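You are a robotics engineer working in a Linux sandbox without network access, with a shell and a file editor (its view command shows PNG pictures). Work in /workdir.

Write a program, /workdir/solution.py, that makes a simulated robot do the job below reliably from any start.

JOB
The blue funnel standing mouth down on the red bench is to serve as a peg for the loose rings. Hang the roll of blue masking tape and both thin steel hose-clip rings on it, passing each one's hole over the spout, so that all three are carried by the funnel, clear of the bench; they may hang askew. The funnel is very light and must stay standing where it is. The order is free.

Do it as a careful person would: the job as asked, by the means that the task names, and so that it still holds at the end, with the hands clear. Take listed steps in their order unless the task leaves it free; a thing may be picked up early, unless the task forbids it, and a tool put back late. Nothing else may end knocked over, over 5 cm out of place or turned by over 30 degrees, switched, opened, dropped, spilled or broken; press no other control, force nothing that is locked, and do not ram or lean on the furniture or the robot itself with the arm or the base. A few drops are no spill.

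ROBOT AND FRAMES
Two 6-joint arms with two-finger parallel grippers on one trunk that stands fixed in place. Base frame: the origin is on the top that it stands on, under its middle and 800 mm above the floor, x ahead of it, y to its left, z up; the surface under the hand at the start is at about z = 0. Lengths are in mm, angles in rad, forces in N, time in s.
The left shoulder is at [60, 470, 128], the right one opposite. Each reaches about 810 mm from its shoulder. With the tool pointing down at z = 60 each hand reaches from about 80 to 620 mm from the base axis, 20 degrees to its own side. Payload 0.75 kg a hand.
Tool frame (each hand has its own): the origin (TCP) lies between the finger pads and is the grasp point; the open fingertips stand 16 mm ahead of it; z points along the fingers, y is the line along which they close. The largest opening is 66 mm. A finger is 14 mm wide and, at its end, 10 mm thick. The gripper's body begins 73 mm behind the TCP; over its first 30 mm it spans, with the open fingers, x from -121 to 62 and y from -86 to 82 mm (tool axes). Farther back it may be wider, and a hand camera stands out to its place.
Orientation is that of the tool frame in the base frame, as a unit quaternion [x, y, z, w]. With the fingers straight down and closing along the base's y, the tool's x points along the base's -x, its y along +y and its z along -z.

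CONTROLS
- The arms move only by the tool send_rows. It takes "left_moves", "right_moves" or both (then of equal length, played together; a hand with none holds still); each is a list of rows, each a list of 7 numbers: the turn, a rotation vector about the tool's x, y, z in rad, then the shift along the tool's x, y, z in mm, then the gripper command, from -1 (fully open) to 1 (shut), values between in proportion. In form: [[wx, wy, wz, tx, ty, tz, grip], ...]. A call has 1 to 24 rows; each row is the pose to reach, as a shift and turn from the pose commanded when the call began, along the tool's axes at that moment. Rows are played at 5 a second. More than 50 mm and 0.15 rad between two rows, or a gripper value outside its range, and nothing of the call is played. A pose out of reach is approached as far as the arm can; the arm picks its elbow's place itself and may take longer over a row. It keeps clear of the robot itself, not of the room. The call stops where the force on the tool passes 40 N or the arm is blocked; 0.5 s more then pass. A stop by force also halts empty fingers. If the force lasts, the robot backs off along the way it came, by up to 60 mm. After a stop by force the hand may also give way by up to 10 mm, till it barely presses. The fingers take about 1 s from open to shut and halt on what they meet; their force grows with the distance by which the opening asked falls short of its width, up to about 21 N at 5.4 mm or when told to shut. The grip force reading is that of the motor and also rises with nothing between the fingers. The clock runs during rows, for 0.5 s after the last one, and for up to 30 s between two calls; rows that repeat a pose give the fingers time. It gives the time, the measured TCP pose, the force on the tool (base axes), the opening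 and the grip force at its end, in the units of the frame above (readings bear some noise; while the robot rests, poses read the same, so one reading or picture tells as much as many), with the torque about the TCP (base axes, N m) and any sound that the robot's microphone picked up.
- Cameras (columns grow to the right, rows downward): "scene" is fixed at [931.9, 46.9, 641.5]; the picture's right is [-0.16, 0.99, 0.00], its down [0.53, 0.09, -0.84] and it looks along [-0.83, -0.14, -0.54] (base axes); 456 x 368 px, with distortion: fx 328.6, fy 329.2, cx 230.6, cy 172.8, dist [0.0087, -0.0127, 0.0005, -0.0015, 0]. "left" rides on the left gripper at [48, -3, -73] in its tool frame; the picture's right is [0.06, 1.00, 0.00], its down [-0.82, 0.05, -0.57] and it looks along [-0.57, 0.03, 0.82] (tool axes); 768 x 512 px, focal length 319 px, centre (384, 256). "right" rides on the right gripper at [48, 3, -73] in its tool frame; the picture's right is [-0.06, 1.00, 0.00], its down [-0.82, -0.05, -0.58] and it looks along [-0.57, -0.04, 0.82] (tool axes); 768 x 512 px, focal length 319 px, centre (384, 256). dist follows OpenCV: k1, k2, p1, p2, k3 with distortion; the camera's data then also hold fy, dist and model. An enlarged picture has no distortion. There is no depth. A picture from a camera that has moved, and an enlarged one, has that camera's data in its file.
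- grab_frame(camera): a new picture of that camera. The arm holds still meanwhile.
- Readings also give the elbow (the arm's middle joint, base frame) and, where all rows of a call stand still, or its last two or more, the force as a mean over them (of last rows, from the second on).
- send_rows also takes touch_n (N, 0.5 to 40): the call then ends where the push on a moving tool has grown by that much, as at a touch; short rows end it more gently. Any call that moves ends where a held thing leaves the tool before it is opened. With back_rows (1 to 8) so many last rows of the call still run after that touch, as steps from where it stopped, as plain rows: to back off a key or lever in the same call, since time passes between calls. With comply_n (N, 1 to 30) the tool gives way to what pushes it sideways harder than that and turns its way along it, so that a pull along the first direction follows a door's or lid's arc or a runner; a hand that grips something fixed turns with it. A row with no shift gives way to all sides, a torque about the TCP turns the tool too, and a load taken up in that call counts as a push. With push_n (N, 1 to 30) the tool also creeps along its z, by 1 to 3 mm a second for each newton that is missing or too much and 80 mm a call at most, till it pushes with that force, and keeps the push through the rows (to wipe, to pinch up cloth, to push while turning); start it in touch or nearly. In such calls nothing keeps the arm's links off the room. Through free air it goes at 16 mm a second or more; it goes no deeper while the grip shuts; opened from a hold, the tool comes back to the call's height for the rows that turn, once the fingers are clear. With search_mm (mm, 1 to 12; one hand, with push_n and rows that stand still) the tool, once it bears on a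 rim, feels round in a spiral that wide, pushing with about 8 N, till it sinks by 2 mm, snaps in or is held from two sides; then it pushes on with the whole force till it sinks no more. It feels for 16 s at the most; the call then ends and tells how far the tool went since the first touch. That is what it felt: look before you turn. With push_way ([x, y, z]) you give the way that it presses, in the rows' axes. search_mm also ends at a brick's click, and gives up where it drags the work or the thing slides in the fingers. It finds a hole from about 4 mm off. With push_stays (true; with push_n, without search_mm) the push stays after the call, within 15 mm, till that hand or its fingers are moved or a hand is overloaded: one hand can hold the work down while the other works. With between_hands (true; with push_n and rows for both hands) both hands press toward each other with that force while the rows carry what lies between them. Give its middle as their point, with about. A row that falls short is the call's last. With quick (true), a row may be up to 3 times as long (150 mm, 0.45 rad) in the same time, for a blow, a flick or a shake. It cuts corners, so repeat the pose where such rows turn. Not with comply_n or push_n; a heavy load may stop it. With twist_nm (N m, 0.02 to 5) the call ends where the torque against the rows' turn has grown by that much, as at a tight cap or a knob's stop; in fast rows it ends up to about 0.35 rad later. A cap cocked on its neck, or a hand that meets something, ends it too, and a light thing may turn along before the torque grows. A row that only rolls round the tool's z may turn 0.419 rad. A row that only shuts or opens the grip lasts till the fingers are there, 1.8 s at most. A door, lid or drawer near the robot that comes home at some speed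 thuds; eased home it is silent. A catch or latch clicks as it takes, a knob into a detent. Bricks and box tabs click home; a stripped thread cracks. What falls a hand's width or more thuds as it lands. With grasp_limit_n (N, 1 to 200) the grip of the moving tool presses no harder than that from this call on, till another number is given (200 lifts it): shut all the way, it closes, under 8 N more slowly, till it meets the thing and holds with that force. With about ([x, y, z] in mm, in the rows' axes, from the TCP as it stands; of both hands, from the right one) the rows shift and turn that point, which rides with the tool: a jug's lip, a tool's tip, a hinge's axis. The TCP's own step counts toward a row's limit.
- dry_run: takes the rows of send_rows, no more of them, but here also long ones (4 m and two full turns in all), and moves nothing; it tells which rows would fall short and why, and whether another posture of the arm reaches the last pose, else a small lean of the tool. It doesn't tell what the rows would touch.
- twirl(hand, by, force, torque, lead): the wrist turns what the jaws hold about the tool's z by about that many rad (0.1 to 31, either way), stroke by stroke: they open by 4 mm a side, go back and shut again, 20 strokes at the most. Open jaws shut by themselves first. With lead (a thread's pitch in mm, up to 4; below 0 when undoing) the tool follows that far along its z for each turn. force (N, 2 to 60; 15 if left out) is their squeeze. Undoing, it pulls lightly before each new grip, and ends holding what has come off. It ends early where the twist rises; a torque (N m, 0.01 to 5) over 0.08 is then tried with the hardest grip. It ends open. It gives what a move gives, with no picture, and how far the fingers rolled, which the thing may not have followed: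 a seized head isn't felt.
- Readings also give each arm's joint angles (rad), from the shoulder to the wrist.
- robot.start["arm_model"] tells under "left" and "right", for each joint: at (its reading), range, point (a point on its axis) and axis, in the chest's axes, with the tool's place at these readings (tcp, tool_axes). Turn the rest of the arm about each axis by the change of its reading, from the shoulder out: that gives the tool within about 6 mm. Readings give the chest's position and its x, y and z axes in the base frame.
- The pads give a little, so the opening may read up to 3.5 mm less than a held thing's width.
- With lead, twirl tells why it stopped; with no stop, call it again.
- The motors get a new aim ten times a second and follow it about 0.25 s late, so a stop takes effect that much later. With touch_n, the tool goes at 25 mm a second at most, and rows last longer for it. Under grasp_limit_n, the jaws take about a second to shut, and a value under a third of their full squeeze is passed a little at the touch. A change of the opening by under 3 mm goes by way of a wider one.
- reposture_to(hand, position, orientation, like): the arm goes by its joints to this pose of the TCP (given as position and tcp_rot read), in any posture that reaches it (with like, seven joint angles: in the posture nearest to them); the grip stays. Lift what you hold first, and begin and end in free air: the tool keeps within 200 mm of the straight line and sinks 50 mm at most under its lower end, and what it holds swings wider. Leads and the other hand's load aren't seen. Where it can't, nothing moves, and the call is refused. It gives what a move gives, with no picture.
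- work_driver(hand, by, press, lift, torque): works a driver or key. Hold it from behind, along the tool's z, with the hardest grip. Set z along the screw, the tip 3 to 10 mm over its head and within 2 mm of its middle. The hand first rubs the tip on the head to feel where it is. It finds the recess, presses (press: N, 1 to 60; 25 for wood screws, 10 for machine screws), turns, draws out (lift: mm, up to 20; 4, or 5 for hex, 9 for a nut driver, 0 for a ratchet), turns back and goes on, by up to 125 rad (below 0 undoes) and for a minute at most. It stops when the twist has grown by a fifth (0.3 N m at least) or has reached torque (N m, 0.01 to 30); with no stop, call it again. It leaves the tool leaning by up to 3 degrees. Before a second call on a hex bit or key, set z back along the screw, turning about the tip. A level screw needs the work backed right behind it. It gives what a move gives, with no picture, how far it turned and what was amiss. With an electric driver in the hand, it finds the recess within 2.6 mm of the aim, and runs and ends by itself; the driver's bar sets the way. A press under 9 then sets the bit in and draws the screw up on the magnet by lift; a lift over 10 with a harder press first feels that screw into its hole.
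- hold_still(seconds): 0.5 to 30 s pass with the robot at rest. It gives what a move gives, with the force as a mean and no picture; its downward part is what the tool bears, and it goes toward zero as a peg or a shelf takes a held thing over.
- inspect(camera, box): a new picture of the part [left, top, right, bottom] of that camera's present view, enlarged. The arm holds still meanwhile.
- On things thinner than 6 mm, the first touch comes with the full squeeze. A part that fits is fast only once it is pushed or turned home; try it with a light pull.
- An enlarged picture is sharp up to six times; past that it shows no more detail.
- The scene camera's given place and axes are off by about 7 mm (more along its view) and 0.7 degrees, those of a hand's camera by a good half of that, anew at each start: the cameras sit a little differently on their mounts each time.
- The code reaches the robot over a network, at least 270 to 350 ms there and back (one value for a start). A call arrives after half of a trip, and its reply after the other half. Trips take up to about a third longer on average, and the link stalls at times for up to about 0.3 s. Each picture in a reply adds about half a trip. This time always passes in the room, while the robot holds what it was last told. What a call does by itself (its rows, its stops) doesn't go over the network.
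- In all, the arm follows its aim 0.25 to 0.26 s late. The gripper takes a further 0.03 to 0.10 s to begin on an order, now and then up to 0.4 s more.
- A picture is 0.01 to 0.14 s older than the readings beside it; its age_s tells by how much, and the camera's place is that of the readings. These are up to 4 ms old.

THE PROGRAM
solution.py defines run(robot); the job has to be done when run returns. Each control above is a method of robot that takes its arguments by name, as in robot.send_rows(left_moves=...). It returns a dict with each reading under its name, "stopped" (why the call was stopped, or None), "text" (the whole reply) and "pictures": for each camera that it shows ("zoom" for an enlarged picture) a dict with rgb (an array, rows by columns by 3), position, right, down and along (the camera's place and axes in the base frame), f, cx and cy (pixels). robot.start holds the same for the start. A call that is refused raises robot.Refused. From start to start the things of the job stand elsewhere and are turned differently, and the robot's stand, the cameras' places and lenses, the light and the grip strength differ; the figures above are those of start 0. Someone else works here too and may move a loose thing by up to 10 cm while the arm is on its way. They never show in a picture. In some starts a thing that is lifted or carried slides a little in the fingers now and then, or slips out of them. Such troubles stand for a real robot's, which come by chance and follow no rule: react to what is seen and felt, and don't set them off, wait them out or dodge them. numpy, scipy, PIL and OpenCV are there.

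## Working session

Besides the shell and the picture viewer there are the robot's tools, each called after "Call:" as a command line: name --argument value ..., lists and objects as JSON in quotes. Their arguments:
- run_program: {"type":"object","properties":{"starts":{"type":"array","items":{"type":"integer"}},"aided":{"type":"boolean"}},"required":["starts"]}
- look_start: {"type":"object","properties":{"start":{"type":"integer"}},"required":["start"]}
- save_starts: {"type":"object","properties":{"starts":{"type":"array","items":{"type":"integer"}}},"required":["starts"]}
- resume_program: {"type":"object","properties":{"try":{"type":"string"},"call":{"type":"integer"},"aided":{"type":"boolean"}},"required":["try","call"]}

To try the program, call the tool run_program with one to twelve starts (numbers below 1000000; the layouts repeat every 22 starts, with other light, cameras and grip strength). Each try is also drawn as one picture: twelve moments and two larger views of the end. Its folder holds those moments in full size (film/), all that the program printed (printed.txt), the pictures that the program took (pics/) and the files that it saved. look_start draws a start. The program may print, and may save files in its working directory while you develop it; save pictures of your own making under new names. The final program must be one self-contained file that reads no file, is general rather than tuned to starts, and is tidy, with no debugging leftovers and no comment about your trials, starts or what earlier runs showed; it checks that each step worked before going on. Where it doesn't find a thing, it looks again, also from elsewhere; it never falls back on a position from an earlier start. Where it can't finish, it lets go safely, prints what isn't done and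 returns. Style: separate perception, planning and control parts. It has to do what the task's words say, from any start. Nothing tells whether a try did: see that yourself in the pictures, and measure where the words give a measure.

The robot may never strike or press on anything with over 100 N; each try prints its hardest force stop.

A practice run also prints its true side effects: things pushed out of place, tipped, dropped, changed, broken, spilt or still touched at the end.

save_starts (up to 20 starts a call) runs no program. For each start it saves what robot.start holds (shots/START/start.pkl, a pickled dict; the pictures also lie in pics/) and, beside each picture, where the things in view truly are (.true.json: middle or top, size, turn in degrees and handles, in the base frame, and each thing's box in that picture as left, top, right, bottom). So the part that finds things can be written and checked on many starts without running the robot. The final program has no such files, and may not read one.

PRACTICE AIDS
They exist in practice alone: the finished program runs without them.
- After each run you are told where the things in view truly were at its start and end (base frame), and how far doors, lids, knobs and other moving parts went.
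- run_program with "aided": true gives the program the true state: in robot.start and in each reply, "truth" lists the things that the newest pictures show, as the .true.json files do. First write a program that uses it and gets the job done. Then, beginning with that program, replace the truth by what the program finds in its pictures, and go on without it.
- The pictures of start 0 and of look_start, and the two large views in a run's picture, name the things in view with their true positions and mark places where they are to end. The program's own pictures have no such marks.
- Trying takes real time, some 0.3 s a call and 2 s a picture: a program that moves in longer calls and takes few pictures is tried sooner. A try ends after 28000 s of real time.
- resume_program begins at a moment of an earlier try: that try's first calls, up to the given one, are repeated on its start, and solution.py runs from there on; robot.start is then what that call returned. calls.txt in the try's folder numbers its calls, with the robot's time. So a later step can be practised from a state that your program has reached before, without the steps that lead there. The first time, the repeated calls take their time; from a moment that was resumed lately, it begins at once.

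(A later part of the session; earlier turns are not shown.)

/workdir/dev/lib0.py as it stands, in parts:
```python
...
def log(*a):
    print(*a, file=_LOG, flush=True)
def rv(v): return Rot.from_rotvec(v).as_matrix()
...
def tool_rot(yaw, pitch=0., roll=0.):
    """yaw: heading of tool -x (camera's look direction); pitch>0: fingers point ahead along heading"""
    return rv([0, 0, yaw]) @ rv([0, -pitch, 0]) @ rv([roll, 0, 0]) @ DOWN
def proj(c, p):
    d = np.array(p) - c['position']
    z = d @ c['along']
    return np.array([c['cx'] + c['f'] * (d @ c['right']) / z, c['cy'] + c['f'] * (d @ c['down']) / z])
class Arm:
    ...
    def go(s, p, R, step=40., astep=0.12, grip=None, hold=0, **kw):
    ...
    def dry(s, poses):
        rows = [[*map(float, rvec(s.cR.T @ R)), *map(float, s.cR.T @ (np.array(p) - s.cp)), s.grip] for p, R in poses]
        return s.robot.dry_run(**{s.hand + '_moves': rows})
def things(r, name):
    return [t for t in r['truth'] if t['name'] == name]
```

```bash
cd /workdir && cut -c1-700 runs/006_start21/log.txt | grep -v "^right_\|^chest"; ls runs/006_start21/pics/*.png; cat > dev/mont.py <<'EOF'
import sys, glob
from PIL import Image, ImageDraw
def mont(fs, out='/workdir/m0.png', cols=3, w=640, h=427, label=True):
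    rows=(len(fs)+cols-1)//cols
    W=Image.new('RGB',(w*cols,h*rows))
    for k,f in enumerate(fs):
        i=Image.open(f).convert('RGB') if isinstance(f,str) else Image.fromarray(f)
        s=min(w/i.width,h/i.height)
        i=i.resize((int(i.width*s),int(i.height*s)),Image.LANCZOS)
        if label and isinstance(f,str): ImageDraw.Draw(i).text((3,3),f.replace('/workdir/','').replace('runs/','').replace('pics/',''),fill=(255,255,0))
        W.paste(i,(w*(k%cols),h*(k//cols)))
    W.save(out)
if __name__=='__main__':
    cols=int(sys.argv[1]); w=int(sys.argv[2]); h=int(sys.argv[3])
    mont(sys.argv[4:],cols=cols,w=w,h=h)
EOF

```

```text
go t=1.5 cmd [254.4 332.5 351.4] err [0.  0.1 0. ] rot [0. 0. 0.] F [ 1.6 -0.7  1.2] w 65.8 q [ 0.62 -0.31  0.    1.48  0.    1.99  0.61] None []
time: 1.5
left_position: [254.4, 332.6, 351.4]
left_tcp_rot: [0.0, 1.0, 0.003, -0.003]
left_force: [1.6, -0.7, 1.2]
left_mean force: [1.25, -0.41, 1.24]
left_wrist_torque: [-0.07, 0.01, -0.03]
left_gripper_width: 65.8
left_grip_force: 0.0
left_joint angles: [0.616, -0.314, 0.0, 1.475, 0.0, 1.988, 0.614]
left_elbow: [35.1, 493.0, 433.1]
left joints allow a turn about the tool's z of: [3.665, -2.443]
go t=5.2 cmd [ 60. 210. 260.] err [1.5 1.6 2.7] rot [-0.24 -0.41  0.81] F [ 1.2 -0.5  6. ] w 65.8 q [ 1.57 -0.33  0.    1.8  -0.01  1.67  0.01] None []
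taken
go t=7.6 cmd [ 60. 280. 200.] err [ 0.3 -2.1  1.6] rot [-1.29 -0.95 -0.22] F [-1.4 -1.9  3.2] w 65.8 q [ 1.58 -0.26  0.    2.   -0.01  1.83  0.01] None []
0 100 {'stopped': None, 'text': "left hand would fall short: row 1, 2 (row 1: the arm would meet the robot's body; short by 29.0 mm and 0.087 rad; no clear posture reaches the last pose from here)", 'left hand would fall short': "row 1, 2 (row 1: the arm would meet the robot's body; short by 29.0 mm and 0.087 rad; no clear posture reaches the last pose from here)", 'pictures': {}}
0 130 {'stopped': None, 'text': "left hand would fall short: row 2 (row 2: the arm would meet the robot's body; short by 29.0 mm and 0.0 rad; no clear posture reaches the last pose from here; it does with the tool turned by [0.192, 0.192, 0.0] rad about the base axes)", 'left hand would fall short': "row 2 (row 2: the arm would meet the robot's body; short by 29.0 mm and 0.0 rad; no clear posture reaches the last pose from here; it does with the tool turned by [0.192, 0.192, 0.0] rad about the base axes)", 'pictures': {}}
-0.3 100 {'stopped': None, 'text': "left hand would fall short: row 1, 2 (row 1: the arm would meet the robot's body; short by 5.0 mm and 0.0 rad; no clear posture reaches the last pose from here)", 'left hand would fall short': "row 1, 2 (row 1: the arm would meet the robot's body; short by 5.0 mm and 0.0 rad; no clear posture reaches the last pose from here)", 'pictures': {}}
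-0.3 130 {'stopped': None, 'text': 'every row is in reach', 'every row is in reach': '', 'pictures': {}}
-0.6 100 {'stopped': None, 'text': "left hand would fall short: row 2 (row 2: the arm would meet the robot's body; short by 43.0 mm and 0.0 rad; no clear posture reaches the last pose from here; it does with the tool turned by [0.524, 0.0, 0.0] rad about the base axes)", 'left hand would fall short': "row 2 (row 2: the arm would meet the robot's body; short by 43.0 mm and 0.0 rad; no clear posture reaches the last pose from here; it does with the tool turned by [0.524, 0.0, 0.0] rad about the base axes)", 'pictures': {}}
-0.6 130 {'stopped': None, 'text': 'every row is in reach', 'every row is in reach': '', 'pictures': {}}
runs/006_start21/pics/000_left.png
runs/006_start21/pics/000_right.png
runs/006_start21/pics/000_scene.png
runs/006_start21/pics/004_left.png
runs/006_start21/pics/006_left.png
runs/006_start21/pics/007_zoom.png
runs/006_start21/pics/008_scene.png
runs/006_start21/pics/009_zoom.png
```

```bash
cd /workdir && python3 dev/mont.py 3 640 427 runs/006_start21/pics/00{6_left,7_zoom,9_zoom}.png runs/006_start10/pics/00{6_left,7_zoom,9_zoom}.png
```

```text
Traceback (most recent call last):
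  File "/workdir/dev/mont.py", line 15, in <module>
    mont(sys.argv[4:],cols=cols,w=w,h=h)
    ~~~~^^^^^^^^^^^^^^^^^^^^^^^^^^^^^^^^
  File "/workdir/dev/mont.py", line 7, in mont
    i=Image.open(f).convert('RGB') if isinstance(f,str) else Image.fromarray(f)
      ~~~~~~~~~~^^^
FileNotFoundError: [Errno 2] No such file or directory: 'runs/006_start10/pics/006_left.png'
```

View /workdir/m0.png

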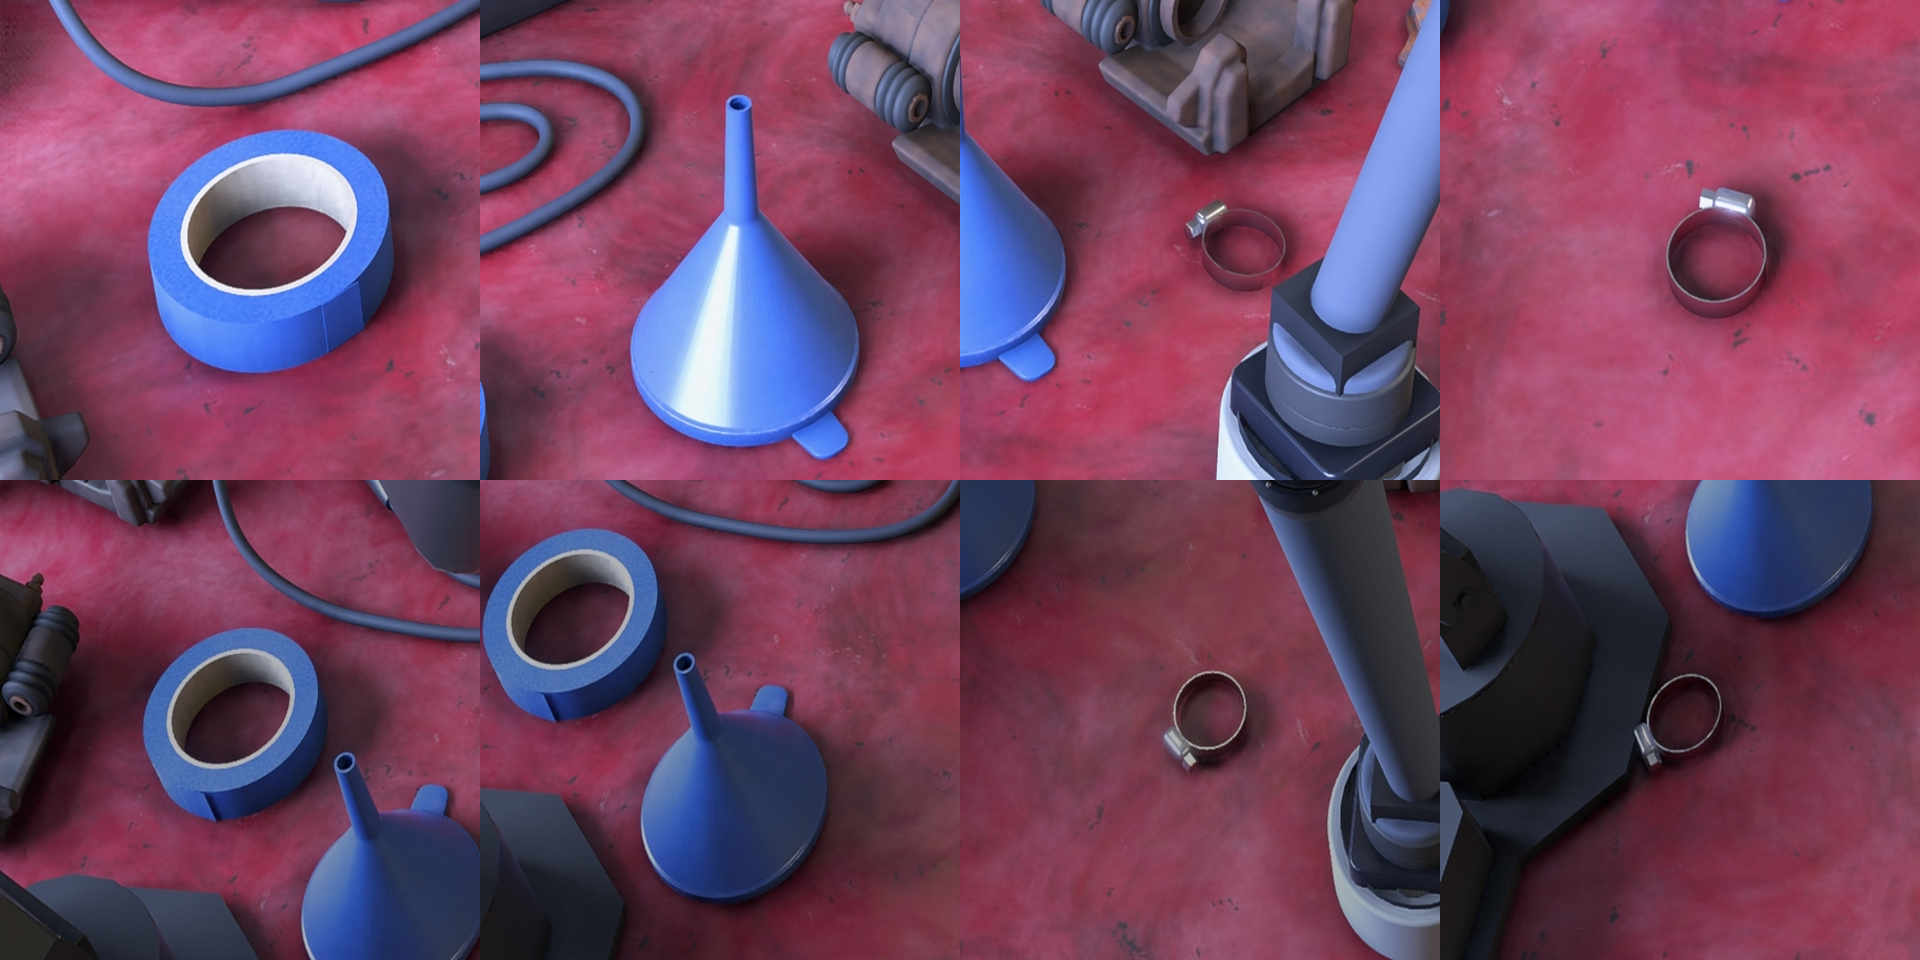

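```bash
cd /workdir && ls runs/006_start10/pics/*.png; python3 dev/mont.py 3 560 374 runs/006_start21/pics/00{6_left,7_zoom,9_zoom}.png $(ls runs/006_start10/pics/*.png | tail -4 | grep -v scene)
```

```text
runs/006_start10/pics/000_left.png
runs/006_start10/pics/000_right.png
runs/006_start10/pics/000_scene.png
runs/006_start10/pics/003_left.png
runs/006_start10/pics/005_left.png
runs/006_start10/pics/007_zoom.png
runs/006_start10/pics/008_scene.png
runs/006_start10/pics/009_zoom.png
```

View /workdir/m0.png

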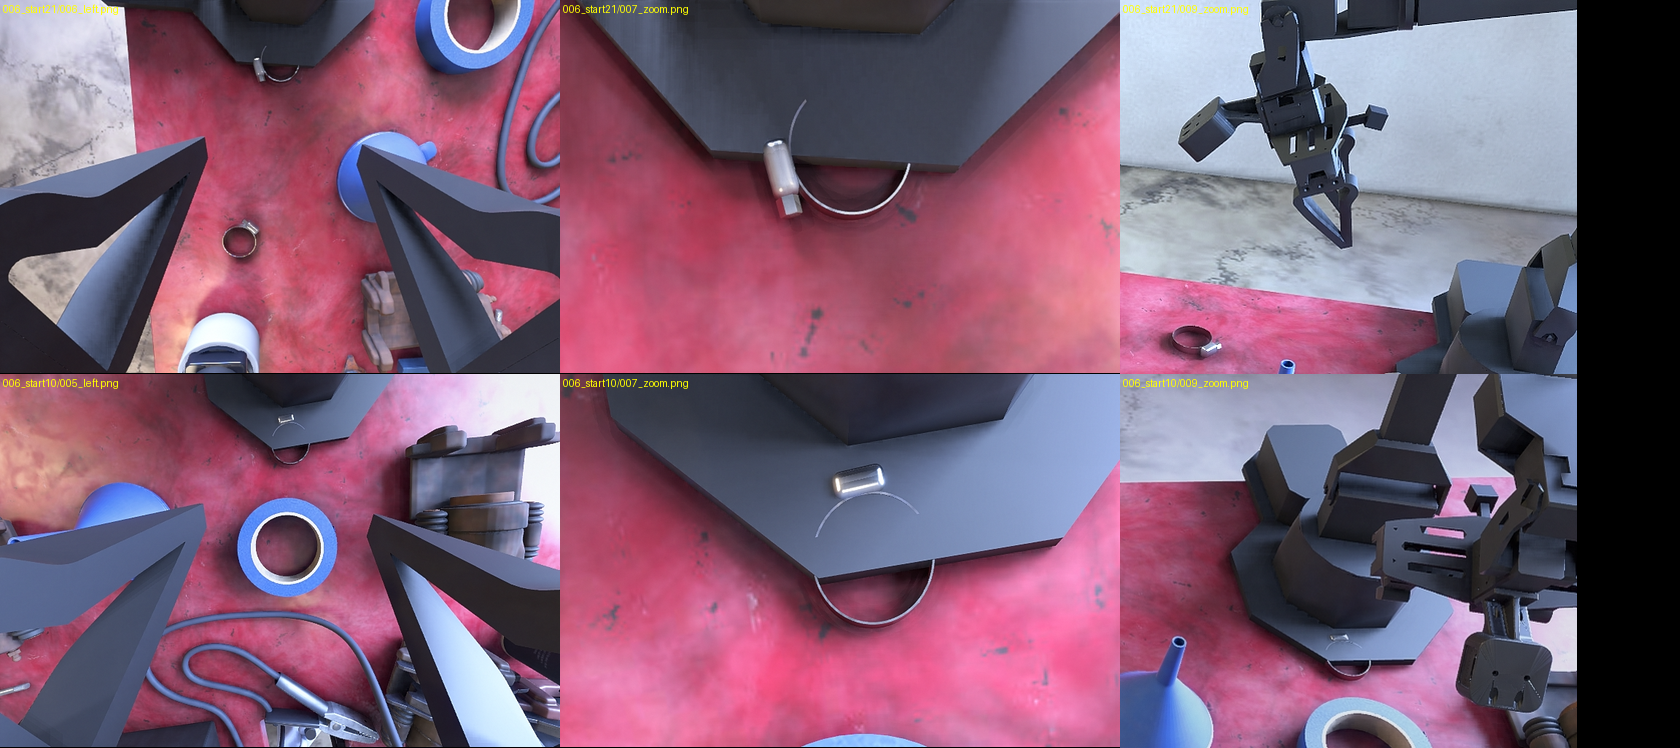

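```bash
cd /workdir/dev && cat > e2.py <<'EOF'
import re
def run(robot):
    L = Arm(robot, 'left')
    S = np.array([60, 470, 0.])
    for az in (-np.pi / 2, -0.24):
        e = np.array([np.cos(az), np.sin(az), 0]); t = np.array([-e[1], e[0], 0])
        L.go(S + e * 280 + [0, 0, 280], tool_rot(az))
        for w in (52, 12):
            g = 1 - 2 * w / 66
            L.go(L.cp, L.cR, grip=g, hold=5)
            log('AZ', az, 'w', w)
            for psi in (0, 30, 60, 90, 120, 150, 170, -45, -90, -135):
                out = []
                for th in (0, 10, 20, 30, 40, 50, 60, 75):
                    R = rv(t * np.radians(th)) @ tool_rot(az + np.radians(psi))
                    low = abs(R[2, 1]) * (w / 2 + 10) + abs(R[2, 0]) * 7
                    rs = list(range(200, 150, -10)) + list(range(150, 95, -3))[:17]
                    poses = [(S + e * 280 + [0, 0, 280], tool_rot(az + np.radians(psi / 2))), (S + e * 280 + [0, 0, 200], R)]
                    poses += [(S + e * r + [0, 0, 2 + low] - 16 * R[:, 2], R) for r in rs]
                    txt = L.dry(poses)['text']
                    m = re.search(r'row (\d+)', txt)
                    if not m: out.append('<=102')
                    else:
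                        k = int(m.group(1))
                        out.append(('%d' % rs[k - 4] if k >= 4 else 'X') + ('' if 'body' in txt else '?'))
                        if 'body' not in txt: log('   ', psi, th, txt[:300])
                log('psi', psi, out)
            L.go(L.cp, L.cR, grip=-1)
EOF
cat lib0.py e2.py > ../solution.py
```

```text
(no output)
```

Call:
run_program --starts '[21]'

```text
start 21: the program ran to its end; ended at 155 s after 330 calls; force stops 0; side effects: none; picture: runs/007_start21/film.png
truly, at the start (base frame, mm): masking tape middle [271.0, 427.0, 13.0], turned -164.0 degrees; funnel middle [206.0, 249.0, 63.0], turned 33.0 degrees; hose clip middle [24.0, 163.0, 6.0], turned 140.0 degrees; hose clip middle [60.0, 370.0, 6.0], turned -73.0 degrees; pink shop rag middle [404.0, -405.0, 14.0]; wire brush middle [305.0, -515.0, 20.0], turned -86.0 degrees; parts scale tare button middle [489.0, -555.0, 19.0], slid to -0.0 (shut 0.0, open 2.0); grease brush middle [410.0, -610.0, 5.0], turned -82.0 degrees; parts scale middle [575.0, -500.0, 9.0], turned -90.0 degrees; vernier gauge middle [207.0, -501.0, 3.0], turned -87.0 degrees; vernier slider middle [213.0, -455.0, 4.0], slid to 30.0 (shut 0.0, open 150.0); measuring jug middle [605.0, -325.0, 73.0], turned -20.0 degrees; C-clamp screw middle [278.0, -277.0, 13.0], turned to 0.0 degrees (shut 0.0, open 16920.0); tin of brake grease middle [515.0, -230.0, 15.0], turned -80.0 degrees; black worn brake pad middle [195.0, -280.0, 5.0], turned -97.0 degrees; C-clamp foot middle [274.0, -171.0, 13.0], slid to 0.0 (shut 0.0, open 118.0)
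truly, at the end (base frame, mm): masking tape middle [271.0, 427.0, 13.0], turned -164.0 degrees; funnel middle [206.0, 249.0, 63.0], turned 33.0 degrees; hose clip middle [24.0, 163.0, 6.0], turned 140.0 degrees; hose clip middle [60.0, 370.0, 6.0], turned -73.0 degrees; pink shop rag middle [404.0, -405.0, 14.0]; wire brush middle [305.0, -515.0, 20.0], turned -86.0 degrees; parts scale tare button middle [489.0, -555.0, 19.0], slid to -0.0 (shut 0.0, open 2.0); grease brush middle [410.0, -610.0, 5.0], turned -82.0 degrees; parts scale middle [575.0, -500.0, 9.0], turned -90.0 degrees; vernier gauge middle [207.0, -501.0, 3.0], turned -87.0 degrees; vernier slider middle [213.0, -455.0, 4.0], slid to 30.0 (shut 0.0, open 150.0); measuring jug middle [605.0, -325.0, 73.0], turned -20.0 degrees; C-clamp screw middle [278.0, -277.0, 13.0], turned to 0.0 degrees (shut 0.0, open 16920.0); old dirty brake caliper right sleeve middle [285.0, 579.0, 35.0], slid to 0.0 (shut 0.0, open 58.0); old dirty brake caliper bleed screw middle [333.0, 602.0, 39.0], turned to 0.0 degrees (shut 0.0, open 90.0); black charger clamp middle [497.0, 446.0, 12.0], turned 56.0 degrees
truly, parts that move: parts scale tare button slides from 0 (shut) to 2 (open) mm: -0 at the start, -0 to -0 on the way, -0 at the end; vernier slider slides from 0 (shut) to 150 (open) mm: 30 at the start, 30 to 30 on the way, 30 at the end; C-clamp screw turns from 0 (shut) to 16920 (open) degrees: 0 at the start, 0 to 0 on the way, 0 at the end; C-clamp foot slides from 0 (shut) to 118 (open) mm: 0 at the start, 0 to 0 on the way, 0 at the end; old rusty brake caliper left sleeve slides from 0 (shut) to 58 (open) mm: 0 at the start, 0 to 0 on the way, 0 at the end; old rusty brake caliper piston slides from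 0 (shut) to 16 (open) mm: 8.4 at the start, 8.4 to 8.4 on the way, 8.4 at the end; old dirty brake caliper right sleeve slides from 0 (shut) to 58 (open) mm: 0 at the start, 0 to 0 on the way, 0 at the end; old dirty brake caliper bleed screw turns from 0 (shut) to 90 (open) degrees: 0 at the start, 0 to 0 on the way, 0 at the end
```

```bash
cd /workdir && cut -c1-260 runs/007_start21/log.txt
```

```text
go t=3.6 cmd [ 60. 190. 280.] err [ 0.4  3.7 -1.9] rot [ 0.65 -0.49  0.49] F [ 0.  10.6 -7.2] w 65.8 q [ 1.58 -0.26  0.    1.68 -0.01  1.73  0.01] None []
go t=5.9 cmd [ 60. 190. 280.] err [-0.5  3.  -1.6] rot [ 0.65 -0.65  0.08] F [ 1.2 10.1 -6.8] w 52.0 q [ 1.58 -0.25  0.    1.67 -0.01  1.73  0.01] None []
AZ -1.5707963267948966 w 52
    0 60 left hand would fall short: row 2 (row 2: joint 5 at its end (1 is at the shoulder); short by 20.0 mm and 0.279 rad; another posture of the arm reaches the last pose)
    0 75 left hand would fall short: row 2, 3 (row 2: joint 5 at its end (1 is at the shoulder); short by 33.0 mm and 0.593 rad; another posture of the arm reaches the last pose)
psi 0 ['160', '123', '111', '<=102', '<=102', '<=102', 'X?', 'X?']
    30 60 left hand would fall short: row 2, 23, 24 (row 2: joint 5 at its end (1 is at the shoulder); short by 18.0 mm and 0.279 rad; no clear posture reaches the last pose from here; it does with the tool turned by [0.14, -0.122, -0.192] rad about the base a
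    30 75 left hand would fall short: row 2, 3 (row 2: joint 5 at its end (1 is at the shoulder); short by 34.0 mm and 0.593 rad; no clear posture reaches the last pose from here; it does with the tool turned by [0.262, -0.017, -0.07] rad about the base axes)
psi 30 ['160', '132', '117', '111', '111', '111', 'X?', 'X?']
    60 60 left hand would fall short: row 2, 20, 21, 22, 23, 24 (row 2: joint 5 at its end (1 is at the shoulder); short by 18.0 mm and 0.297 rad; no clear posture reaches the last pose from here)
    60 75 left hand would fall short: row 2, 3, 22, 23, 24 (row 2: joint 5 at its end (1 is at the shoulder); short by 36.0 mm and 0.646 rad; no clear posture reaches the last pose from here; it does with the tool turned by [0.506, 0.035, 0.14] rad about the b
psi 60 ['170', '150', '135', '129', '126', '123', 'X?', 'X?']
    90 60 left hand would fall short: row 2, 17, 18, 19, 20, 21, 22, 23, 24 (row 2: joint 5 at its end (1 is at the shoulder); short by 20.0 mm and 0.367 rad; no clear posture reaches the last pose from here)
    90 75 left hand would fall short: row 2, 3, 20, 21, 22, 23, 24 (row 2: joint 5 at its end (1 is at the shoulder); short by 35.0 mm and 0.716 rad; no clear posture reaches the last pose from here; it does with the tool turned by [0.524, 0.0, 0.0] rad about 
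psi 90 ['190', '150', '144', '138', '135', '129', 'X?', 'X?']
    120 60 left hand would fall short: row 2, 17, 18, 19, 20, 21, 22, 23, 24 (row 2: joint 5 at its end (1 is at the shoulder); short by 23.0 mm and 0.436 rad; no clear posture reaches the last pose from here)
    120 75 left hand would fall short: row 2, 3, 20, 21, 22, 23, 24 (row 2: joint 5 at its end (1 is at the shoulder); short by 37.0 mm and 0.803 rad; no clear posture reaches the last pose from here)
psi 120 ['180', '160', '144', '138', '135', '129', 'X?', 'X?']
    150 60 left hand would fall short: row 2, 19, 20, 21, 22, 23, 24 (row 2: joint 5 at its end (1 is at the shoulder); short by 25.0 mm and 0.541 rad; no clear posture reaches the last pose from here)
    150 75 left hand would fall short: row 2, 3, 21, 22, 23, 24 (row 2: joint 5 at its end (1 is at the shoulder); short by 39.0 mm and 0.942 rad; no clear posture reaches the last pose from here; it does with the tool turned by [0.262, 0.122, 0.436] rad about
psi 150 ['160', '144', '132', '123', '126', '123', 'X?', 'X?']
    170 60 left hand would fall short: row 2 (row 2: joint 5 at its end (1 is at the shoulder); short by 26.0 mm and 0.646 rad; another posture of the arm reaches the last pose)
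    170 75 left hand would fall short: row 2, 3 (row 2: joint 5 at its end (1 is at the shoulder); short by 38.0 mm and 1.012 rad; another posture of the arm reaches the last pose)
psi 170 ['170', '129', '117', '111', '105', '<=102', 'X?', 'X?']
    -45 60 left hand would fall short: row 2, 18, 19, 20, 21, 22, 23, 24 (row 2: joint 5 at its end (1 is at the shoulder); short by 18.0 mm and 0.279 rad; no clear posture reaches the last pose from here)
    -45 75 left hand would fall short: row 2, 3, 20, 21, 22, 23, 24 (row 2: joint 5 at its end (1 is at the shoulder); short by 34.0 mm and 0.611 rad; no clear posture reaches the last pose from here; it does with the tool turned by [0.367, 0.105, 0.367] rad a
psi -45 ['170', '160', '138', '132', '132', '129', 'X?', 'X?']
    -90 60 left hand would fall short: row 2, 17, 18, 19, 20, 21, 22, 23, 24 (row 2: joint 5 at its end (1 is at the shoulder); short by 21.0 mm and 0.367 rad; no clear posture reaches the last pose from here)
    -90 75 left hand would fall short: row 2, 3, 20, 21, 22, 23, 24 (row 2: joint 5 at its end (1 is at the shoulder); short by 34.0 mm and 0.698 rad; no clear posture reaches the last pose from here; it does with the tool turned by [0.524, 0.0, 0.0] rad about
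psi -90 ['180', '160', '144', '138', '135', '129', 'X?', 'X?']
    -135 60 left hand would fall short: row 2, 22, 23, 24 (row 2: joint 5 at its end (1 is at the shoulder); short by 23.0 mm and 0.489 rad; no clear posture reaches the last pose from here; it does with the tool turned by [0.367, -0.192, -0.314] rad about the
    -135 75 left hand would fall short: row 2, 3, 24 (row 2: joint 5 at its end (1 is at the shoulder); short by 37.0 mm and 0.873 rad; no clear posture reaches the last pose from here; it does with the tool turned by [0.192, -0.052, -0.175] rad about the base
psi -135 ['160', '141', '129', '120', '120', '114', 'X?', 'X?']
go t=40.3 cmd [ 60. 190. 280.] err [-0.7  0.2 -1.2] rot [ 0.16 -0.81 -0.08] F [ 0. -4.  5.] w 65.9 q [ 1.58 -0.25  0.    1.67 -0.01  1.73  0.01] None []
go t=43.0 cmd [ 60. 190. 280.] err [-0.7  0.2 -1.3] rot [ 0.32 -0.65 -0.16] F [-0.1  2.2 -0.6] w 12.3 q [ 1.58 -0.25  0.    1.67 -0.01  1.73  0.01] None []
AZ -1.5707963267948966 w 12
    0 60 left hand would fall short: row 2 (row 2: joint 5 at its end (1 is at the shoulder); short by 20.0 mm and 0.279 rad; another posture of the arm reaches the last pose)
    0 75 left hand would fall short: row 2, 3 (row 2: joint 5 at its end (1 is at the shoulder); short by 33.0 mm and 0.593 rad; another posture of the arm reaches the last pose)
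psi 0 ['160', '123', '111', '<=102', '<=102', '<=102', 'X?', 'X?']
    30 60 left hand would fall short: row 2 (row 2: joint 5 at its end (1 is at the shoulder); short by 18.0 mm and 0.279 rad; another posture of the arm reaches the last pose)
    30 75 left hand would fall short: row 2, 3 (row 2: joint 5 at its end (1 is at the shoulder); short by 34.0 mm and 0.593 rad; another posture of the arm reaches the last pose)
psi 30 ['160', '126', '114', '<=102', '<=102', '<=102', 'X?', 'X?']
    60 60 left hand would fall short: row 2, 22, 23, 24 (row 2: joint 5 at its end (1 is at the shoulder); short by 18.0 mm and 0.297 rad; no clear posture reaches the last pose from here)
    60 75 left hand would fall short: row 2, 3, 23, 24 (row 2: joint 5 at its end (1 is at the shoulder); short by 36.0 mm and 0.646 rad; no clear posture reaches the last pose from here)
psi 60 ['170', '138', '126', '114', '111', '111', 'X?', 'X?']
    90 60 left hand would fall short: row 2, 22, 23, 24 (row 2: joint 5 at its end (1 is at the shoulder); short by 20.0 mm and 0.367 rad; no clear posture reaches the last pose from here)
    90 75 left hand would fall short: row 2, 3, 22, 23, 24 (row 2: joint 5 at its end (1 is at the shoulder); short by 35.0 mm and 0.716 rad; no clear posture reaches the last pose from here)
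psi 90 ['190', '132', '123', '117', '111', '111', 'X?', 'X?']
    120 60 left hand would fall short: row 2, 21, 22, 23, 24 (row 2: joint 5 at its end (1 is at the shoulder); short by 23.0 mm and 0.436 rad; no clear posture reaches the last pose from here)
    120 75 left hand would fall short: row 2, 3, 22, 23, 24 (row 2: joint 5 at its end (1 is at the shoulder); short by 37.0 mm and 0.803 rad; no clear posture reaches the last pose from here)
psi 120 ['180', '132', '126', '117', '111', '111', 'X?', 'X?']
    150 60 left hand would fall short: row 2 (row 2: joint 5 at its end (1 is at the shoulder); short by 25.0 mm and 0.541 rad; no clear posture reaches the last pose from here)
    150 75 left hand would fall short: row 2, 3 (row 2: joint 5 at its end (1 is at the shoulder); short by 39.0 mm and 0.942 rad; another posture of the arm reaches the last pose)
psi 150 ['160', '135', '126', '117', '108', '105', 'X?', 'X?']
    170 60 left hand would fall short: row 2 (row 2: joint 5 at its end (1 is at the shoulder); short by 26.0 mm and 0.646 rad; another posture of the arm reaches the last pose)
    170 75 left hand would fall short: row 2, 3 (row 2: joint 5 at its end (1 is at the shoulder); short by 38.0 mm and 1.012 rad; another posture of the arm reaches the last pose)
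psi 170 ['170', '129', '117', '111', '<=102', '<=102', 'X?', 'X?']
    -45 60 left hand would fall short: row 2, 22, 23, 24 (row 2: joint 5 at its end (1 is at the shoulder); short by 18.0 mm and 0.279 rad; no clear posture reaches the last pose from here)
    -45 75 left hand would fall short: row 2, 3, 22, 23, 24 (row 2: joint 5 at its end (1 is at the shoulder); short by 34.0 mm and 0.611 rad; no clear posture reaches the last pose from here)
psi -45 ['160', '138', '126', '117', '111', '111', 'X?', 'X?']
    -90 60 left hand would fall short: row 2, 22, 23, 24 (row 2: joint 5 at its end (1 is at the shoulder); short by 21.0 mm and 0.367 rad; no clear posture reaches the last pose from here)
    -90 75 left hand would fall short: row 2, 3, 22, 23, 24 (row 2: joint 5 at its end (1 is at the shoulder); short by 34.0 mm and 0.698 rad; no clear posture reaches the last pose from here)
psi -90 ['180', '132', '123', '117', '111', '111', 'X?', 'X?']
    -135 60 left hand would fall short: row 2, 24 (row 2: joint 5 at its end (1 is at the shoulder); short by 23.0 mm and 0.489 rad; no clear posture reaches the last pose from here)
    -135 75 left hand would fall short: row 2, 3, 23, 24 (row 2: joint 5 at its end (1 is at the shoulder); short by 37.0 mm and 0.873 rad; no clear posture reaches the last pose from here; it does with the tool turned by [-0.262, 0.0, 0.0] rad about the base 
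psi -135 ['150', '135', '123', '114', '105', '105', 'X?', 'X?']
go t=77.5 cmd [ 60. 190. 280.] err [-0.5  0.2 -1.7] rot [ 0.4  -0.73 -0.08] F [ 0.3 -1.8  2.6] w 66.1 q [ 1.58 -0.25  0.    1.67 -0.01  1.73  0.01] None []
go t=80.8 cmd [331.97 403.44 280.  ] err [-2.67  0.56 -1.6 ] rot [-0.06  0.47 -0.73] F [-10.    2.5  -7.4] w 66.1 q [ 0.24 -0.26  0.    1.68  0.    1.73 -0.01] None []
go t=83.2 cmd [331.97 403.44 280.  ] err [-1.17  0.86 -1.2 ] rot [-0.23  0.03 -0.26] F [-5.7  0.8 -4.4] w 51.9 q [ 0.24 -0.26  0.    1.67  0.    1.72 -0.01] None []
AZ -0.24 w 52
    0 60 left hand would fall short: row 2 (row 2: joint 5 at its end (1 is at the shoulder); short by 19.0 mm and 0.279 rad; another posture of the arm reaches the last pose)
    0 75 left hand would fall short: row 2, 3 (row 2: joint 5 at its end (1 is at the shoulder); short by 34.0 mm and 0.593 rad; another posture of the arm reaches the last pose)
psi 0 ['135', '126', '114', '105', '<=102', '<=102', 'X?', 'X?']
    30 60 left hand would fall short: row 2, 22, 23, 24 (row 2: joint 5 at its end (1 is at the shoulder); short by 18.0 mm and 0.279 rad; no clear posture reaches the last pose from here; it does with the tool turned by [0.279, 0.192, -0.384] rad about the ba
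    30 75 left hand would fall short: row 2, 3, 23, 24 (row 2: joint 5 at its end (1 is at the shoulder); short by 35.0 mm and 0.593 rad; no clear posture reaches the last pose from here; it does with the tool turned by [0.087, 0.105, -0.227] rad about the bas
psi 30 ['150', '138', '126', '117', '117', '114', 'X?', 'X?']
    60 60 left hand would fall short: row 2, 18, 19, 20, 21, 22, 23, 24 (row 2: joint 5 at its end (1 is at the shoulder); short by 18.0 mm and 0.297 rad; no clear posture reaches the last pose from here)
    60 75 left hand would fall short: row 2, 3, 21, 22, 23, 24 (row 2: joint 5 at its end (1 is at the shoulder); short by 36.0 mm and 0.646 rad; no clear posture reaches the last pose from here; it does with the tool turned by [0.175, 0.419, -0.262] rad about
psi 60 ['170', '160', '141', '135', '132', '126', 'X?', 'X?']
    90 60 left hand would fall short: row 2, 16, 17, 18, 19, 20, 21, 22, 23, 24 (row 2: joint 5 at its end (1 is at the shoulder); short by 21.0 mm and 0.367 rad; no clear posture reaches the last pose from here)
    90 75 left hand would fall short: row 2, 3, 19, 20, 21, 22, 23, 24 (row 2: joint 5 at its end (1 is at the shoulder); short by 35.0 mm and 0.716 rad; no clear posture reaches the last pose from here)
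psi 90 ['180', '160', '144', '141', '138', '132', 'X?', 'X?']
    120 60 left hand would fall short: row 2, 16, 17, 18, 19, 20, 21, 22, 23, 24 (row 2: joint 5 at its end (1 is at the shoulder); short by 23.0 mm and 0.436 rad; no clear posture reaches the last pose from here)
    120 75 left hand would fall short: row 2, 3, 19, 20, 21, 22, 23, 24 (row 2: joint 5 at its end (1 is at the shoulder); short by 37.0 mm and 0.803 rad; no clear posture reaches the last pose from here)
psi 120 ['170', '160', '147', '141', '138', '132', 'X?', 'X?']
    150 60 left hand would fall short: row 2, 19, 20, 21, 22, 23, 24 (row 2: joint 5 at its end (1 is at the shoulder); short by 25.0 mm and 0.541 rad; no clear posture reaches the last pose from here)
    150 75 left hand would fall short: row 2, 3, 20, 21, 22, 23, 24 (row 2: joint 5 at its end (1 is at the shoulder); short by 39.0 mm and 0.942 rad; no clear posture reaches the last pose from here)
psi 150 ['160', '147', '135', '126', '126', '126', 'X?', 'X?']
    170 60 left hand would fall short: row 2 (row 2: joint 5 at its end (1 is at the shoulder); short by 26.0 mm and 0.646 rad; no clear posture reaches the last pose from here; it does with the tool turned by [-0.279, -0.244, 0.367] rad about the base axes)
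    170 75 left hand would fall short: row 2, 3 (row 2: joint 5 at its end (1 is at the shoulder); short by 38.0 mm and 1.012 rad; another posture of the arm reaches the last pose)
psi 170 ['170', '132', '120', '111', '108', '105', 'X?', 'X?']
    -45 60 left hand would fall short: row 2, 17, 18, 19, 20, 21, 22, 23, 24 (row 2: joint 5 at its end (1 is at the shoulder); short by 18.0 mm and 0.279 rad; no clear posture reaches the last pose from here)
    -45 75 left hand would fall short: row 2, 3, 20, 21, 22, 23, 24 (row 2: joint 5 at its end (1 is at the shoulder); short by 36.0 mm and 0.628 rad; no clear posture reaches the last pose from here)
psi -45 ['170', '160', '141', '135', '132', '129', 'X?', 'X?']
    -90 60 left hand would fall short: row 2, 16, 17, 18, 19, 20, 21, 22, 23, 24 (row 2: joint 5 at its end (1 is at the shoulder); short by 21.0 mm and 0.367 rad; no clear posture reaches the last pose from here)
    -90 75 left hand would fall short: row 2, 3, 19, 20, 21, 22, 23, 24 (row 2: joint 5 at its end (1 is at the shoulder); short by 35.0 mm and 0.716 rad; no clear posture reaches the last pose from here)
psi -90 ['170', '160', '144', '141', '138', '132', 'X?', 'X?']
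    -135 60 left hand would fall short: row 2, 20, 21, 22, 23, 24 (row 2: joint 5 at its end (1 is at the shoulder); short by 23.0 mm and 0.489 rad; no clear posture reaches the last pose from here)
    -135 75 left hand would fall short: row 2, 3, 22, 23, 24 (row 2: joint 5 at its end (1 is at the shoulder); short by 38.0 mm and 0.873 rad; no clear posture reaches the last pose from here; it does with the tool turned by [0.192, 0.332, -0.367] rad about t
psi -135 ['160', '147', '132', '126', '123', '120', 'X?', 'X?']
go t=117.3 cmd [331.97 403.44 280.  ] err [ 0.63  0.86 -0.6 ] rot [-0.35 -0.07 -0.03] F [-2.5 -0.8 -3. ] w 66.1 q [ 0.23 -0.25  0.    1.67  0.01  1.72 -0.01] None []
go t=120.0 cmd [331.97 403.44 280.  ] err [ 0.43  0.96 -0.6 ] rot [-0.35 -0.07 -0.03] F [ 0.3 -0.9  1.4] w 12.1 q [ 0.23 -0.25  0.    1.67  0.01  1.72 -0.01] None []
AZ -0.24 w 12
    0 60 left hand would fall short: row 2 (row 2: joint 5 at its end (1 is at the shoulder); short by 19.0 mm and 0.279 rad; another posture of the arm reaches the last pose)
    0 75 left hand would fall short: row 2, 3 (row 2: joint 5 at its end (1 is at the shoulder); short by 34.0 mm and 0.593 rad; another posture of the arm reaches the last pose)
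psi 0 ['138', '126', '114', '105', '<=102', '<=102', 'X?', 'X?']
    30 60 left hand would fall short: row 2 (row 2: joint 5 at its end (1 is at the shoulder); short by 18.0 mm and 0.279 rad; no clear posture reaches the last pose from here; it does with the tool turned by [0.105, -0.105, -0.209] rad about the base axes)
    30 75 left hand would fall short: row 2, 3 (row 2: joint 5 at its end (1 is at the shoulder); short by 35.0 mm and 0.593 rad; another posture of the arm reaches the last pose)
psi 30 ['147', '132', '120', '108', '105', '<=102', 'X?', 'X?']
    60 60 left hand would fall short: row 2, 20, 21, 22, 23, 24 (row 2: joint 5 at its end (1 is at the shoulder); short by 18.0 mm and 0.297 rad; no clear posture reaches the last pose from here)
    60 75 left hand would fall short: row 2, 3, 21, 22, 23, 24 (row 2: joint 5 at its end (1 is at the shoulder); short by 36.0 mm and 0.646 rad; no clear posture reaches the last pose from here)
psi 60 ['170', '141', '129', '117', '114', '114', 'X?', 'X?']
    90 60 left hand would fall short: row 2, 20, 21, 22, 23, 24 (row 2: joint 5 at its end (1 is at the shoulder); short by 21.0 mm and 0.367 rad; no clear posture reaches the last pose from here)
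    90 75 left hand would fall short: row 2, 3, 21, 22, 23, 24 (row 2: joint 5 at its end (1 is at the shoulder); short by 35.0 mm and 0.716 rad; no clear posture reaches the last pose from here)
psi 90 ['180', '135', '126', '120', '114', '114', 'X?', 'X?']
    120 60 left hand would fall short: row 2, 20, 21, 22, 23, 24 (row 2: joint 5 at its end (1 is at the shoulder); short by 23.0 mm and 0.436 rad; no clear posture reaches the last pose from here)
    120 75 left hand would fall short: row 2, 3, 21, 22, 23, 24 (row 2: joint 5 at its end (1 is at the shoulder); short by 37.0 mm and 0.803 rad; no clear posture reaches the last pose from here)
psi 120 ['170', '138', '129', '120', '117', '117', 'X?', 'X?']
    150 60 left hand would fall short: row 2, 23, 24 (row 2: joint 5 at its end (1 is at the shoulder); short by 25.0 mm and 0.541 rad; no clear posture reaches the last pose from here)
    150 75 left hand would fall short: row 2, 3, 24 (row 2: joint 5 at its end (1 is at the shoulder); short by 39.0 mm and 0.942 rad; no clear posture reaches the last pose from here; it does with the tool turned by [-0.087, -0.209, 0.122] rad about the base 
psi 150 ['150', '138', '126', '120', '111', '108', 'X?', 'X?']
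    170 60 left hand would fall short: row 2 (row 2: joint 5 at its end (1 is at the shoulder); short by 26.0 mm and 0.646 rad; another posture of the arm reaches the last pose)
    170 75 left hand would fall short: row 2, 3 (row 2: joint 5 at its end (1 is at the shoulder); short by 38.0 mm and 1.012 rad; another posture of the arm reaches the last pose)
psi 170 ['170', '132', '120', '111', '105', '<=102', 'X?', 'X?']
    -45 60 left hand would fall short: row 2, 21, 22, 23, 24 (row 2: joint 5 at its end (1 is at the shoulder); short by 18.0 mm and 0.279 rad; no clear posture reaches the last pose from here)
    -45 75 left hand would fall short: row 2, 3, 21, 22, 23, 24 (row 2: joint 5 at its end (1 is at the shoulder); short by 36.0 mm and 0.628 rad; no clear posture reaches the last pose from here)
psi -45 ['160', '141', '129', '120', '114', '114', 'X?', 'X?']
    -90 60 left hand would fall short: row 2, 20, 21, 22, 23, 24 (row 2: joint 5 at its end (1 is at the shoulder); short by 21.0 mm and 0.367 rad; no clear posture reaches the last pose from here)
    -90 75 left hand would fall short: row 2, 3, 21, 22, 23, 24 (row 2: joint 5 at its end (1 is at the shoulder); short by 35.0 mm and 0.716 rad; no clear posture reaches the last pose from here)
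psi -90 ['170', '135', '126', '120', '114', '114', 'X?', 'X?']
    -135 60 left hand would fall short: row 2, 22, 23, 24 (row 2: joint 5 at its end (1 is at the shoulder); short by 23.0 mm and 0.489 rad; no clear posture reaches the last pose from here)
    -135 75 left hand would fall short: row 2, 3, 22, 23, 24 (row 2: joint 5 at its end (1 is at the shoulder); short by 38.0 mm and 0.873 rad; no clear posture reaches the last pose from here)
psi -135 ['160', '138', '126', '117', '111', '111', 'X?', 'X?']
go t=154.7 cmd [331.97 403.44 280.  ] err [ 0.63  1.66 -0.7 ] rot [-0.34  0.04  0.08] F [-3.8  1.9 -5. ] w 65.7 q [ 0.23 -0.25  0.    1.67  0.01  1.72 -0.01] None []
```

```bash
cd /workdir/dev && cat > e3.py <<'EOF'
def zoom_at(robot, cam, c, P, half):
    u = proj(c, P); s = c['f'] * half / np.linalg.norm(P - c['position'])
    h, w = c['rgb'].shape[:2]
    return robot.inspect(camera=cam, box=[int(max(0, u[0] - s * w / h)), int(max(0, u[1] - s)), int(min(w, u[0] + s * w / h)), int(min(h, u[1] + s))])
def run(robot):
    L = Arm(robot, 'left')
    c = robot.start['pictures']['scene']
    P = np.array([250, 150, 230.])
    d = c['position'] - (P + [0, 0, 60]); az = np.arctan2(d[1], d[0]); el = np.arcsin(d[2] / np.linalg.norm(d))
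    out = []
    for name, R, g in (('front', tool_rot(az, el), -1), ('front18', tool_rot(az, el), 0.45), ('side', tool_rot(az - np.pi / 2, 0, -el), 0.45), ('side2', tool_rot(az - np.pi / 2, 0, el), 0.45)):
        L.go(P, R, grip=g, hold=4)
        r = zoom_at(robot, 'scene', c, L.p - 60 * L.R[:, 2], 100)
        r2 = robot.grab_frame(camera='left')
        out.append((name, L.p, L.R, L.w, r['pictures']['zoom'], r2['pictures']['left']))
    pickle.dump(out, open('grip.pkl', 'wb'))
    L.go([300, 350, 300], tool_rot(0), grip=-1)
    for n in ('funnel', 'masking tape', 'hose clip'):
        for t in things(robot.start, n):
            zoom_at(robot, 'scene', c, np.array(t['centre']), 75)
EOF
cat lib0.py e3.py > ../solution.py
```

```text
(no output)
```

Call:
run_program --starts '[0]' --aided true

```text
start 0: the program ran to its end; ended at 23 s after 17 calls; force stops 0; side effects: none; picture: runs/008_start0/film.png
truly, at the start (base frame, mm): masking tape middle [270.0, 250.0, 13.0], turned -90.0 degrees; funnel middle [221.0, 102.0, 63.0], turned -78.0 degrees; hose clip middle [139.0, -53.0, 6.0], turned -114.0 degrees; hose clip middle [66.0, 296.0, 6.0], turned 86.0 degrees; C-clamp screw middle [278.0, -477.0, 13.0], turned to 0.0 degrees (shut 0.0, open 16920.0); tin of brake grease middle [515.0, -430.0, 15.0], turned -80.0 degrees; pink shop rag middle [404.0, -605.0, 14.0]; caliper guide pin middle [435.0, -329.0, 7.0], turned -99.0 degrees; measuring jug middle [605.0, -525.0, 73.0], turned -20.0 degrees; C-clamp foot middle [274.0, -371.0, 13.0], slid to 0.0 (shut 0.0, open 118.0); blue C-clamp middle [307.0, -318.0, 13.0], turned -88.0 degrees; lid middle [650.0, -385.0, 216.0], turned -82.0 degrees; black worn brake pad middle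 [195.0, -480.0, 5.0], turned -97.0 degrees; spray button middle [441.0, 523.0, 214.0], slid to -0.0 (shut 0.0, open 3.0); brake fluid bottle middle [650.0, -385.0, 112.0], turned -82.0 degrees; old dirty brake caliper right sleeve middle [285.0, 379.0, 35.0], slid to 0.0 (shut 0.0, open 58.0)
truly, at the end (base frame, mm): masking tape middle [270.0, 250.0, 13.0], turned -90.0 degrees; funnel middle [221.0, 102.0, 63.0], turned -78.0 degrees; hose clip middle [139.0, -53.0, 6.0], turned -114.0 degrees; hose clip middle [66.0, 296.0, 6.0], turned 86.0 degrees; C-clamp screw middle [278.0, -477.0, 13.0], turned to 0.0 degrees (shut 0.0, open 16920.0); tin of brake grease middle [515.0, -430.0, 15.0], turned -80.0 degrees; pink shop rag middle [404.0, -605.0, 14.0]; caliper guide pin middle [435.0, -329.0, 7.0], turned -99.0 degrees; measuring jug middle [605.0, -525.0, 73.0], turned -20.0 degrees; C-clamp foot middle [274.0, -371.0, 13.0], slid to 0.0 (shut 0.0, open 118.0); blue C-clamp middle [307.0, -318.0, 13.0], turned -88.0 degrees; old dirty brake caliper right sleeve middle [285.0, 379.0, 35.0], slid to 0.0 (shut 0.0, open 58.0); old dirty brake caliper bleed screw middle [333.0, 402.0, 39.0], turned to 0.0 degrees (shut 0.0, open 90.0); lid middle [650.0, -385.0, 216.0], turned -82.0 degrees; old dirty brake caliper middle [264.0, 429.0, 36.0], turned -94.0 degrees; black worn brake pad middle [195.0, -480.0, 5.0], turned -97.0 degrees
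truly, parts that move: C-clamp screw turns from 0 (shut) to 16920 (open) degrees: 0 at the start, 0 to 0 on the way, 0 at the end; C-clamp foot slides from 0 (shut) to 118 (open) mm: 0 at the start, 0 to 0 on the way, 0 at the end; spray button slides from 0 (shut) to 3 (open) mm: -0 at the start, -0 to -0 on the way, -0 at the end; old dirty brake caliper right sleeve slides from 0 (shut) to 58 (open) mm: 0 at the start, 0 to 0 on the way, 0 at the end; old dirty brake caliper bleed screw turns from 0 (shut) to 90 (open) degrees: 0 at the start, 0 to 0 on the way, 0 at the end
```

```bash
cd /workdir && cut -c1-200 runs/008_start0/log.txt; cat > dev/v1.py <<'EOF'
import pickle, numpy as np, cv2, sys
sys.path.insert(0,'/workdir/dev')
from mont import mont
out=pickle.load(open('/workdir/runs/008_start0/grip.pkl','rb'))
def proj(c, p):
    d = np.array(p) - c['position']
    z = d @ c['along']
    return np.stack([c['cx'] + c['f'] * (d @ c['right']) / z, c['cy'] + c['f'] * (d @ c['down']) / z],-1)
ims=[]
for name,p,R,w,z,h in out:
    a=R[:,1] if name.startswith('front') else R[:,0]
    print(name, R.T@(z['position']-p)/np.linalg.norm(z['position']-p), w)
    s=3
    U,V=np.meshgrid(np.arange(-140*s,140*s)/s,np.arange(-170*s,40*s)/s)
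    uv=proj(z,p+U[...,None]*a+V[...,None]*R[:,2]).astype(np.float32)
    im=cv2.remap(z['rgb'],uv[...,0],uv[...,1],cv2.INTER_CUBIC)
    im=(255*(im/255.)**0.6).astype(np.uint8)
    for u in range(-140,140,20):
        cv2.line(im,((u+140)*s,0),((u+140)*s,im.shape[0]),(0,255,0) if u==0 else (255,255,0),1); cv2.putText(im,str(u),((u+140)*s+2,12),0,0.4,(255,255,0))
    for v in range(-160,40,20):
        cv2.line(im,(0,(v+170)*s),(im.shape[1],(v+170)*s),(0,255,0) if v==0 else (255,255,0),1); cv2.putText(im,str(v),(2,(v+170)*s-2),0,0.4,(255,255,0))
    ims.append(im)
mont(ims,cols=2,w=840,h=630)
EOF
python3 dev/v1.py
```

```text
go t=2.7 cmd [250. 150. 230.] err [-1.6  1.5  3. ] rot [-0.11 -0.11  0.2 ] F [ 1.9 -0.9  6.9] w 66.0 q [ 1.26 -0.13  0.    1.77 -0.44  1.3   1.19] None []
go t=6.2 cmd [250. 150. 230.] err [-2.   0.6  1.1] rot [-0.21 -0.24  0.06] F [ 0.8 -3.1  5.8] w 18.0 q [ 1.26 -0.13  0.    1.78 -0.44  1.29  1.2 ] None []
go t=11.8 cmd [250. 150. 230.] err [-0.2  0.9 -0.5] rot [ 0.26 -0.39  0.44] F [-10.9  12.6  -8.5] w 18.0 q [ 0.87  0.26  0.    1.3   0.32  1.93 -0.78] None []
go t=16.0 cmd [250. 150. 230.] err [ 0.5 -2.6 -6.2] rot [1.   0.46 0.07] F [  5.4 -14.3   6.7] w 18.0 q [ 1.25 -0.1   0.    1.76 -0.43  1.3  -0.39] None []
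go t=20.9 cmd [300. 350. 300.] err [ 1.5 -1.2 -7.1] rot [ 0.57  0.92 -0.46] F [-0.8 -0.5 -8.4] w 66.1 q [ 0.47 -0.26  0.    1.63 -0.    1.79  0.46] None []
front [-0.99818221 -0.00543894 -0.0600224 ] 66.0
front18 [-0.99823219 -0.00274845 -0.05937124] 18.0
side [-0.00482457  0.5372643  -0.84340014] 18.0
side2 [ 0.01042232  0.99640686 -0.08405208] 18.0
```

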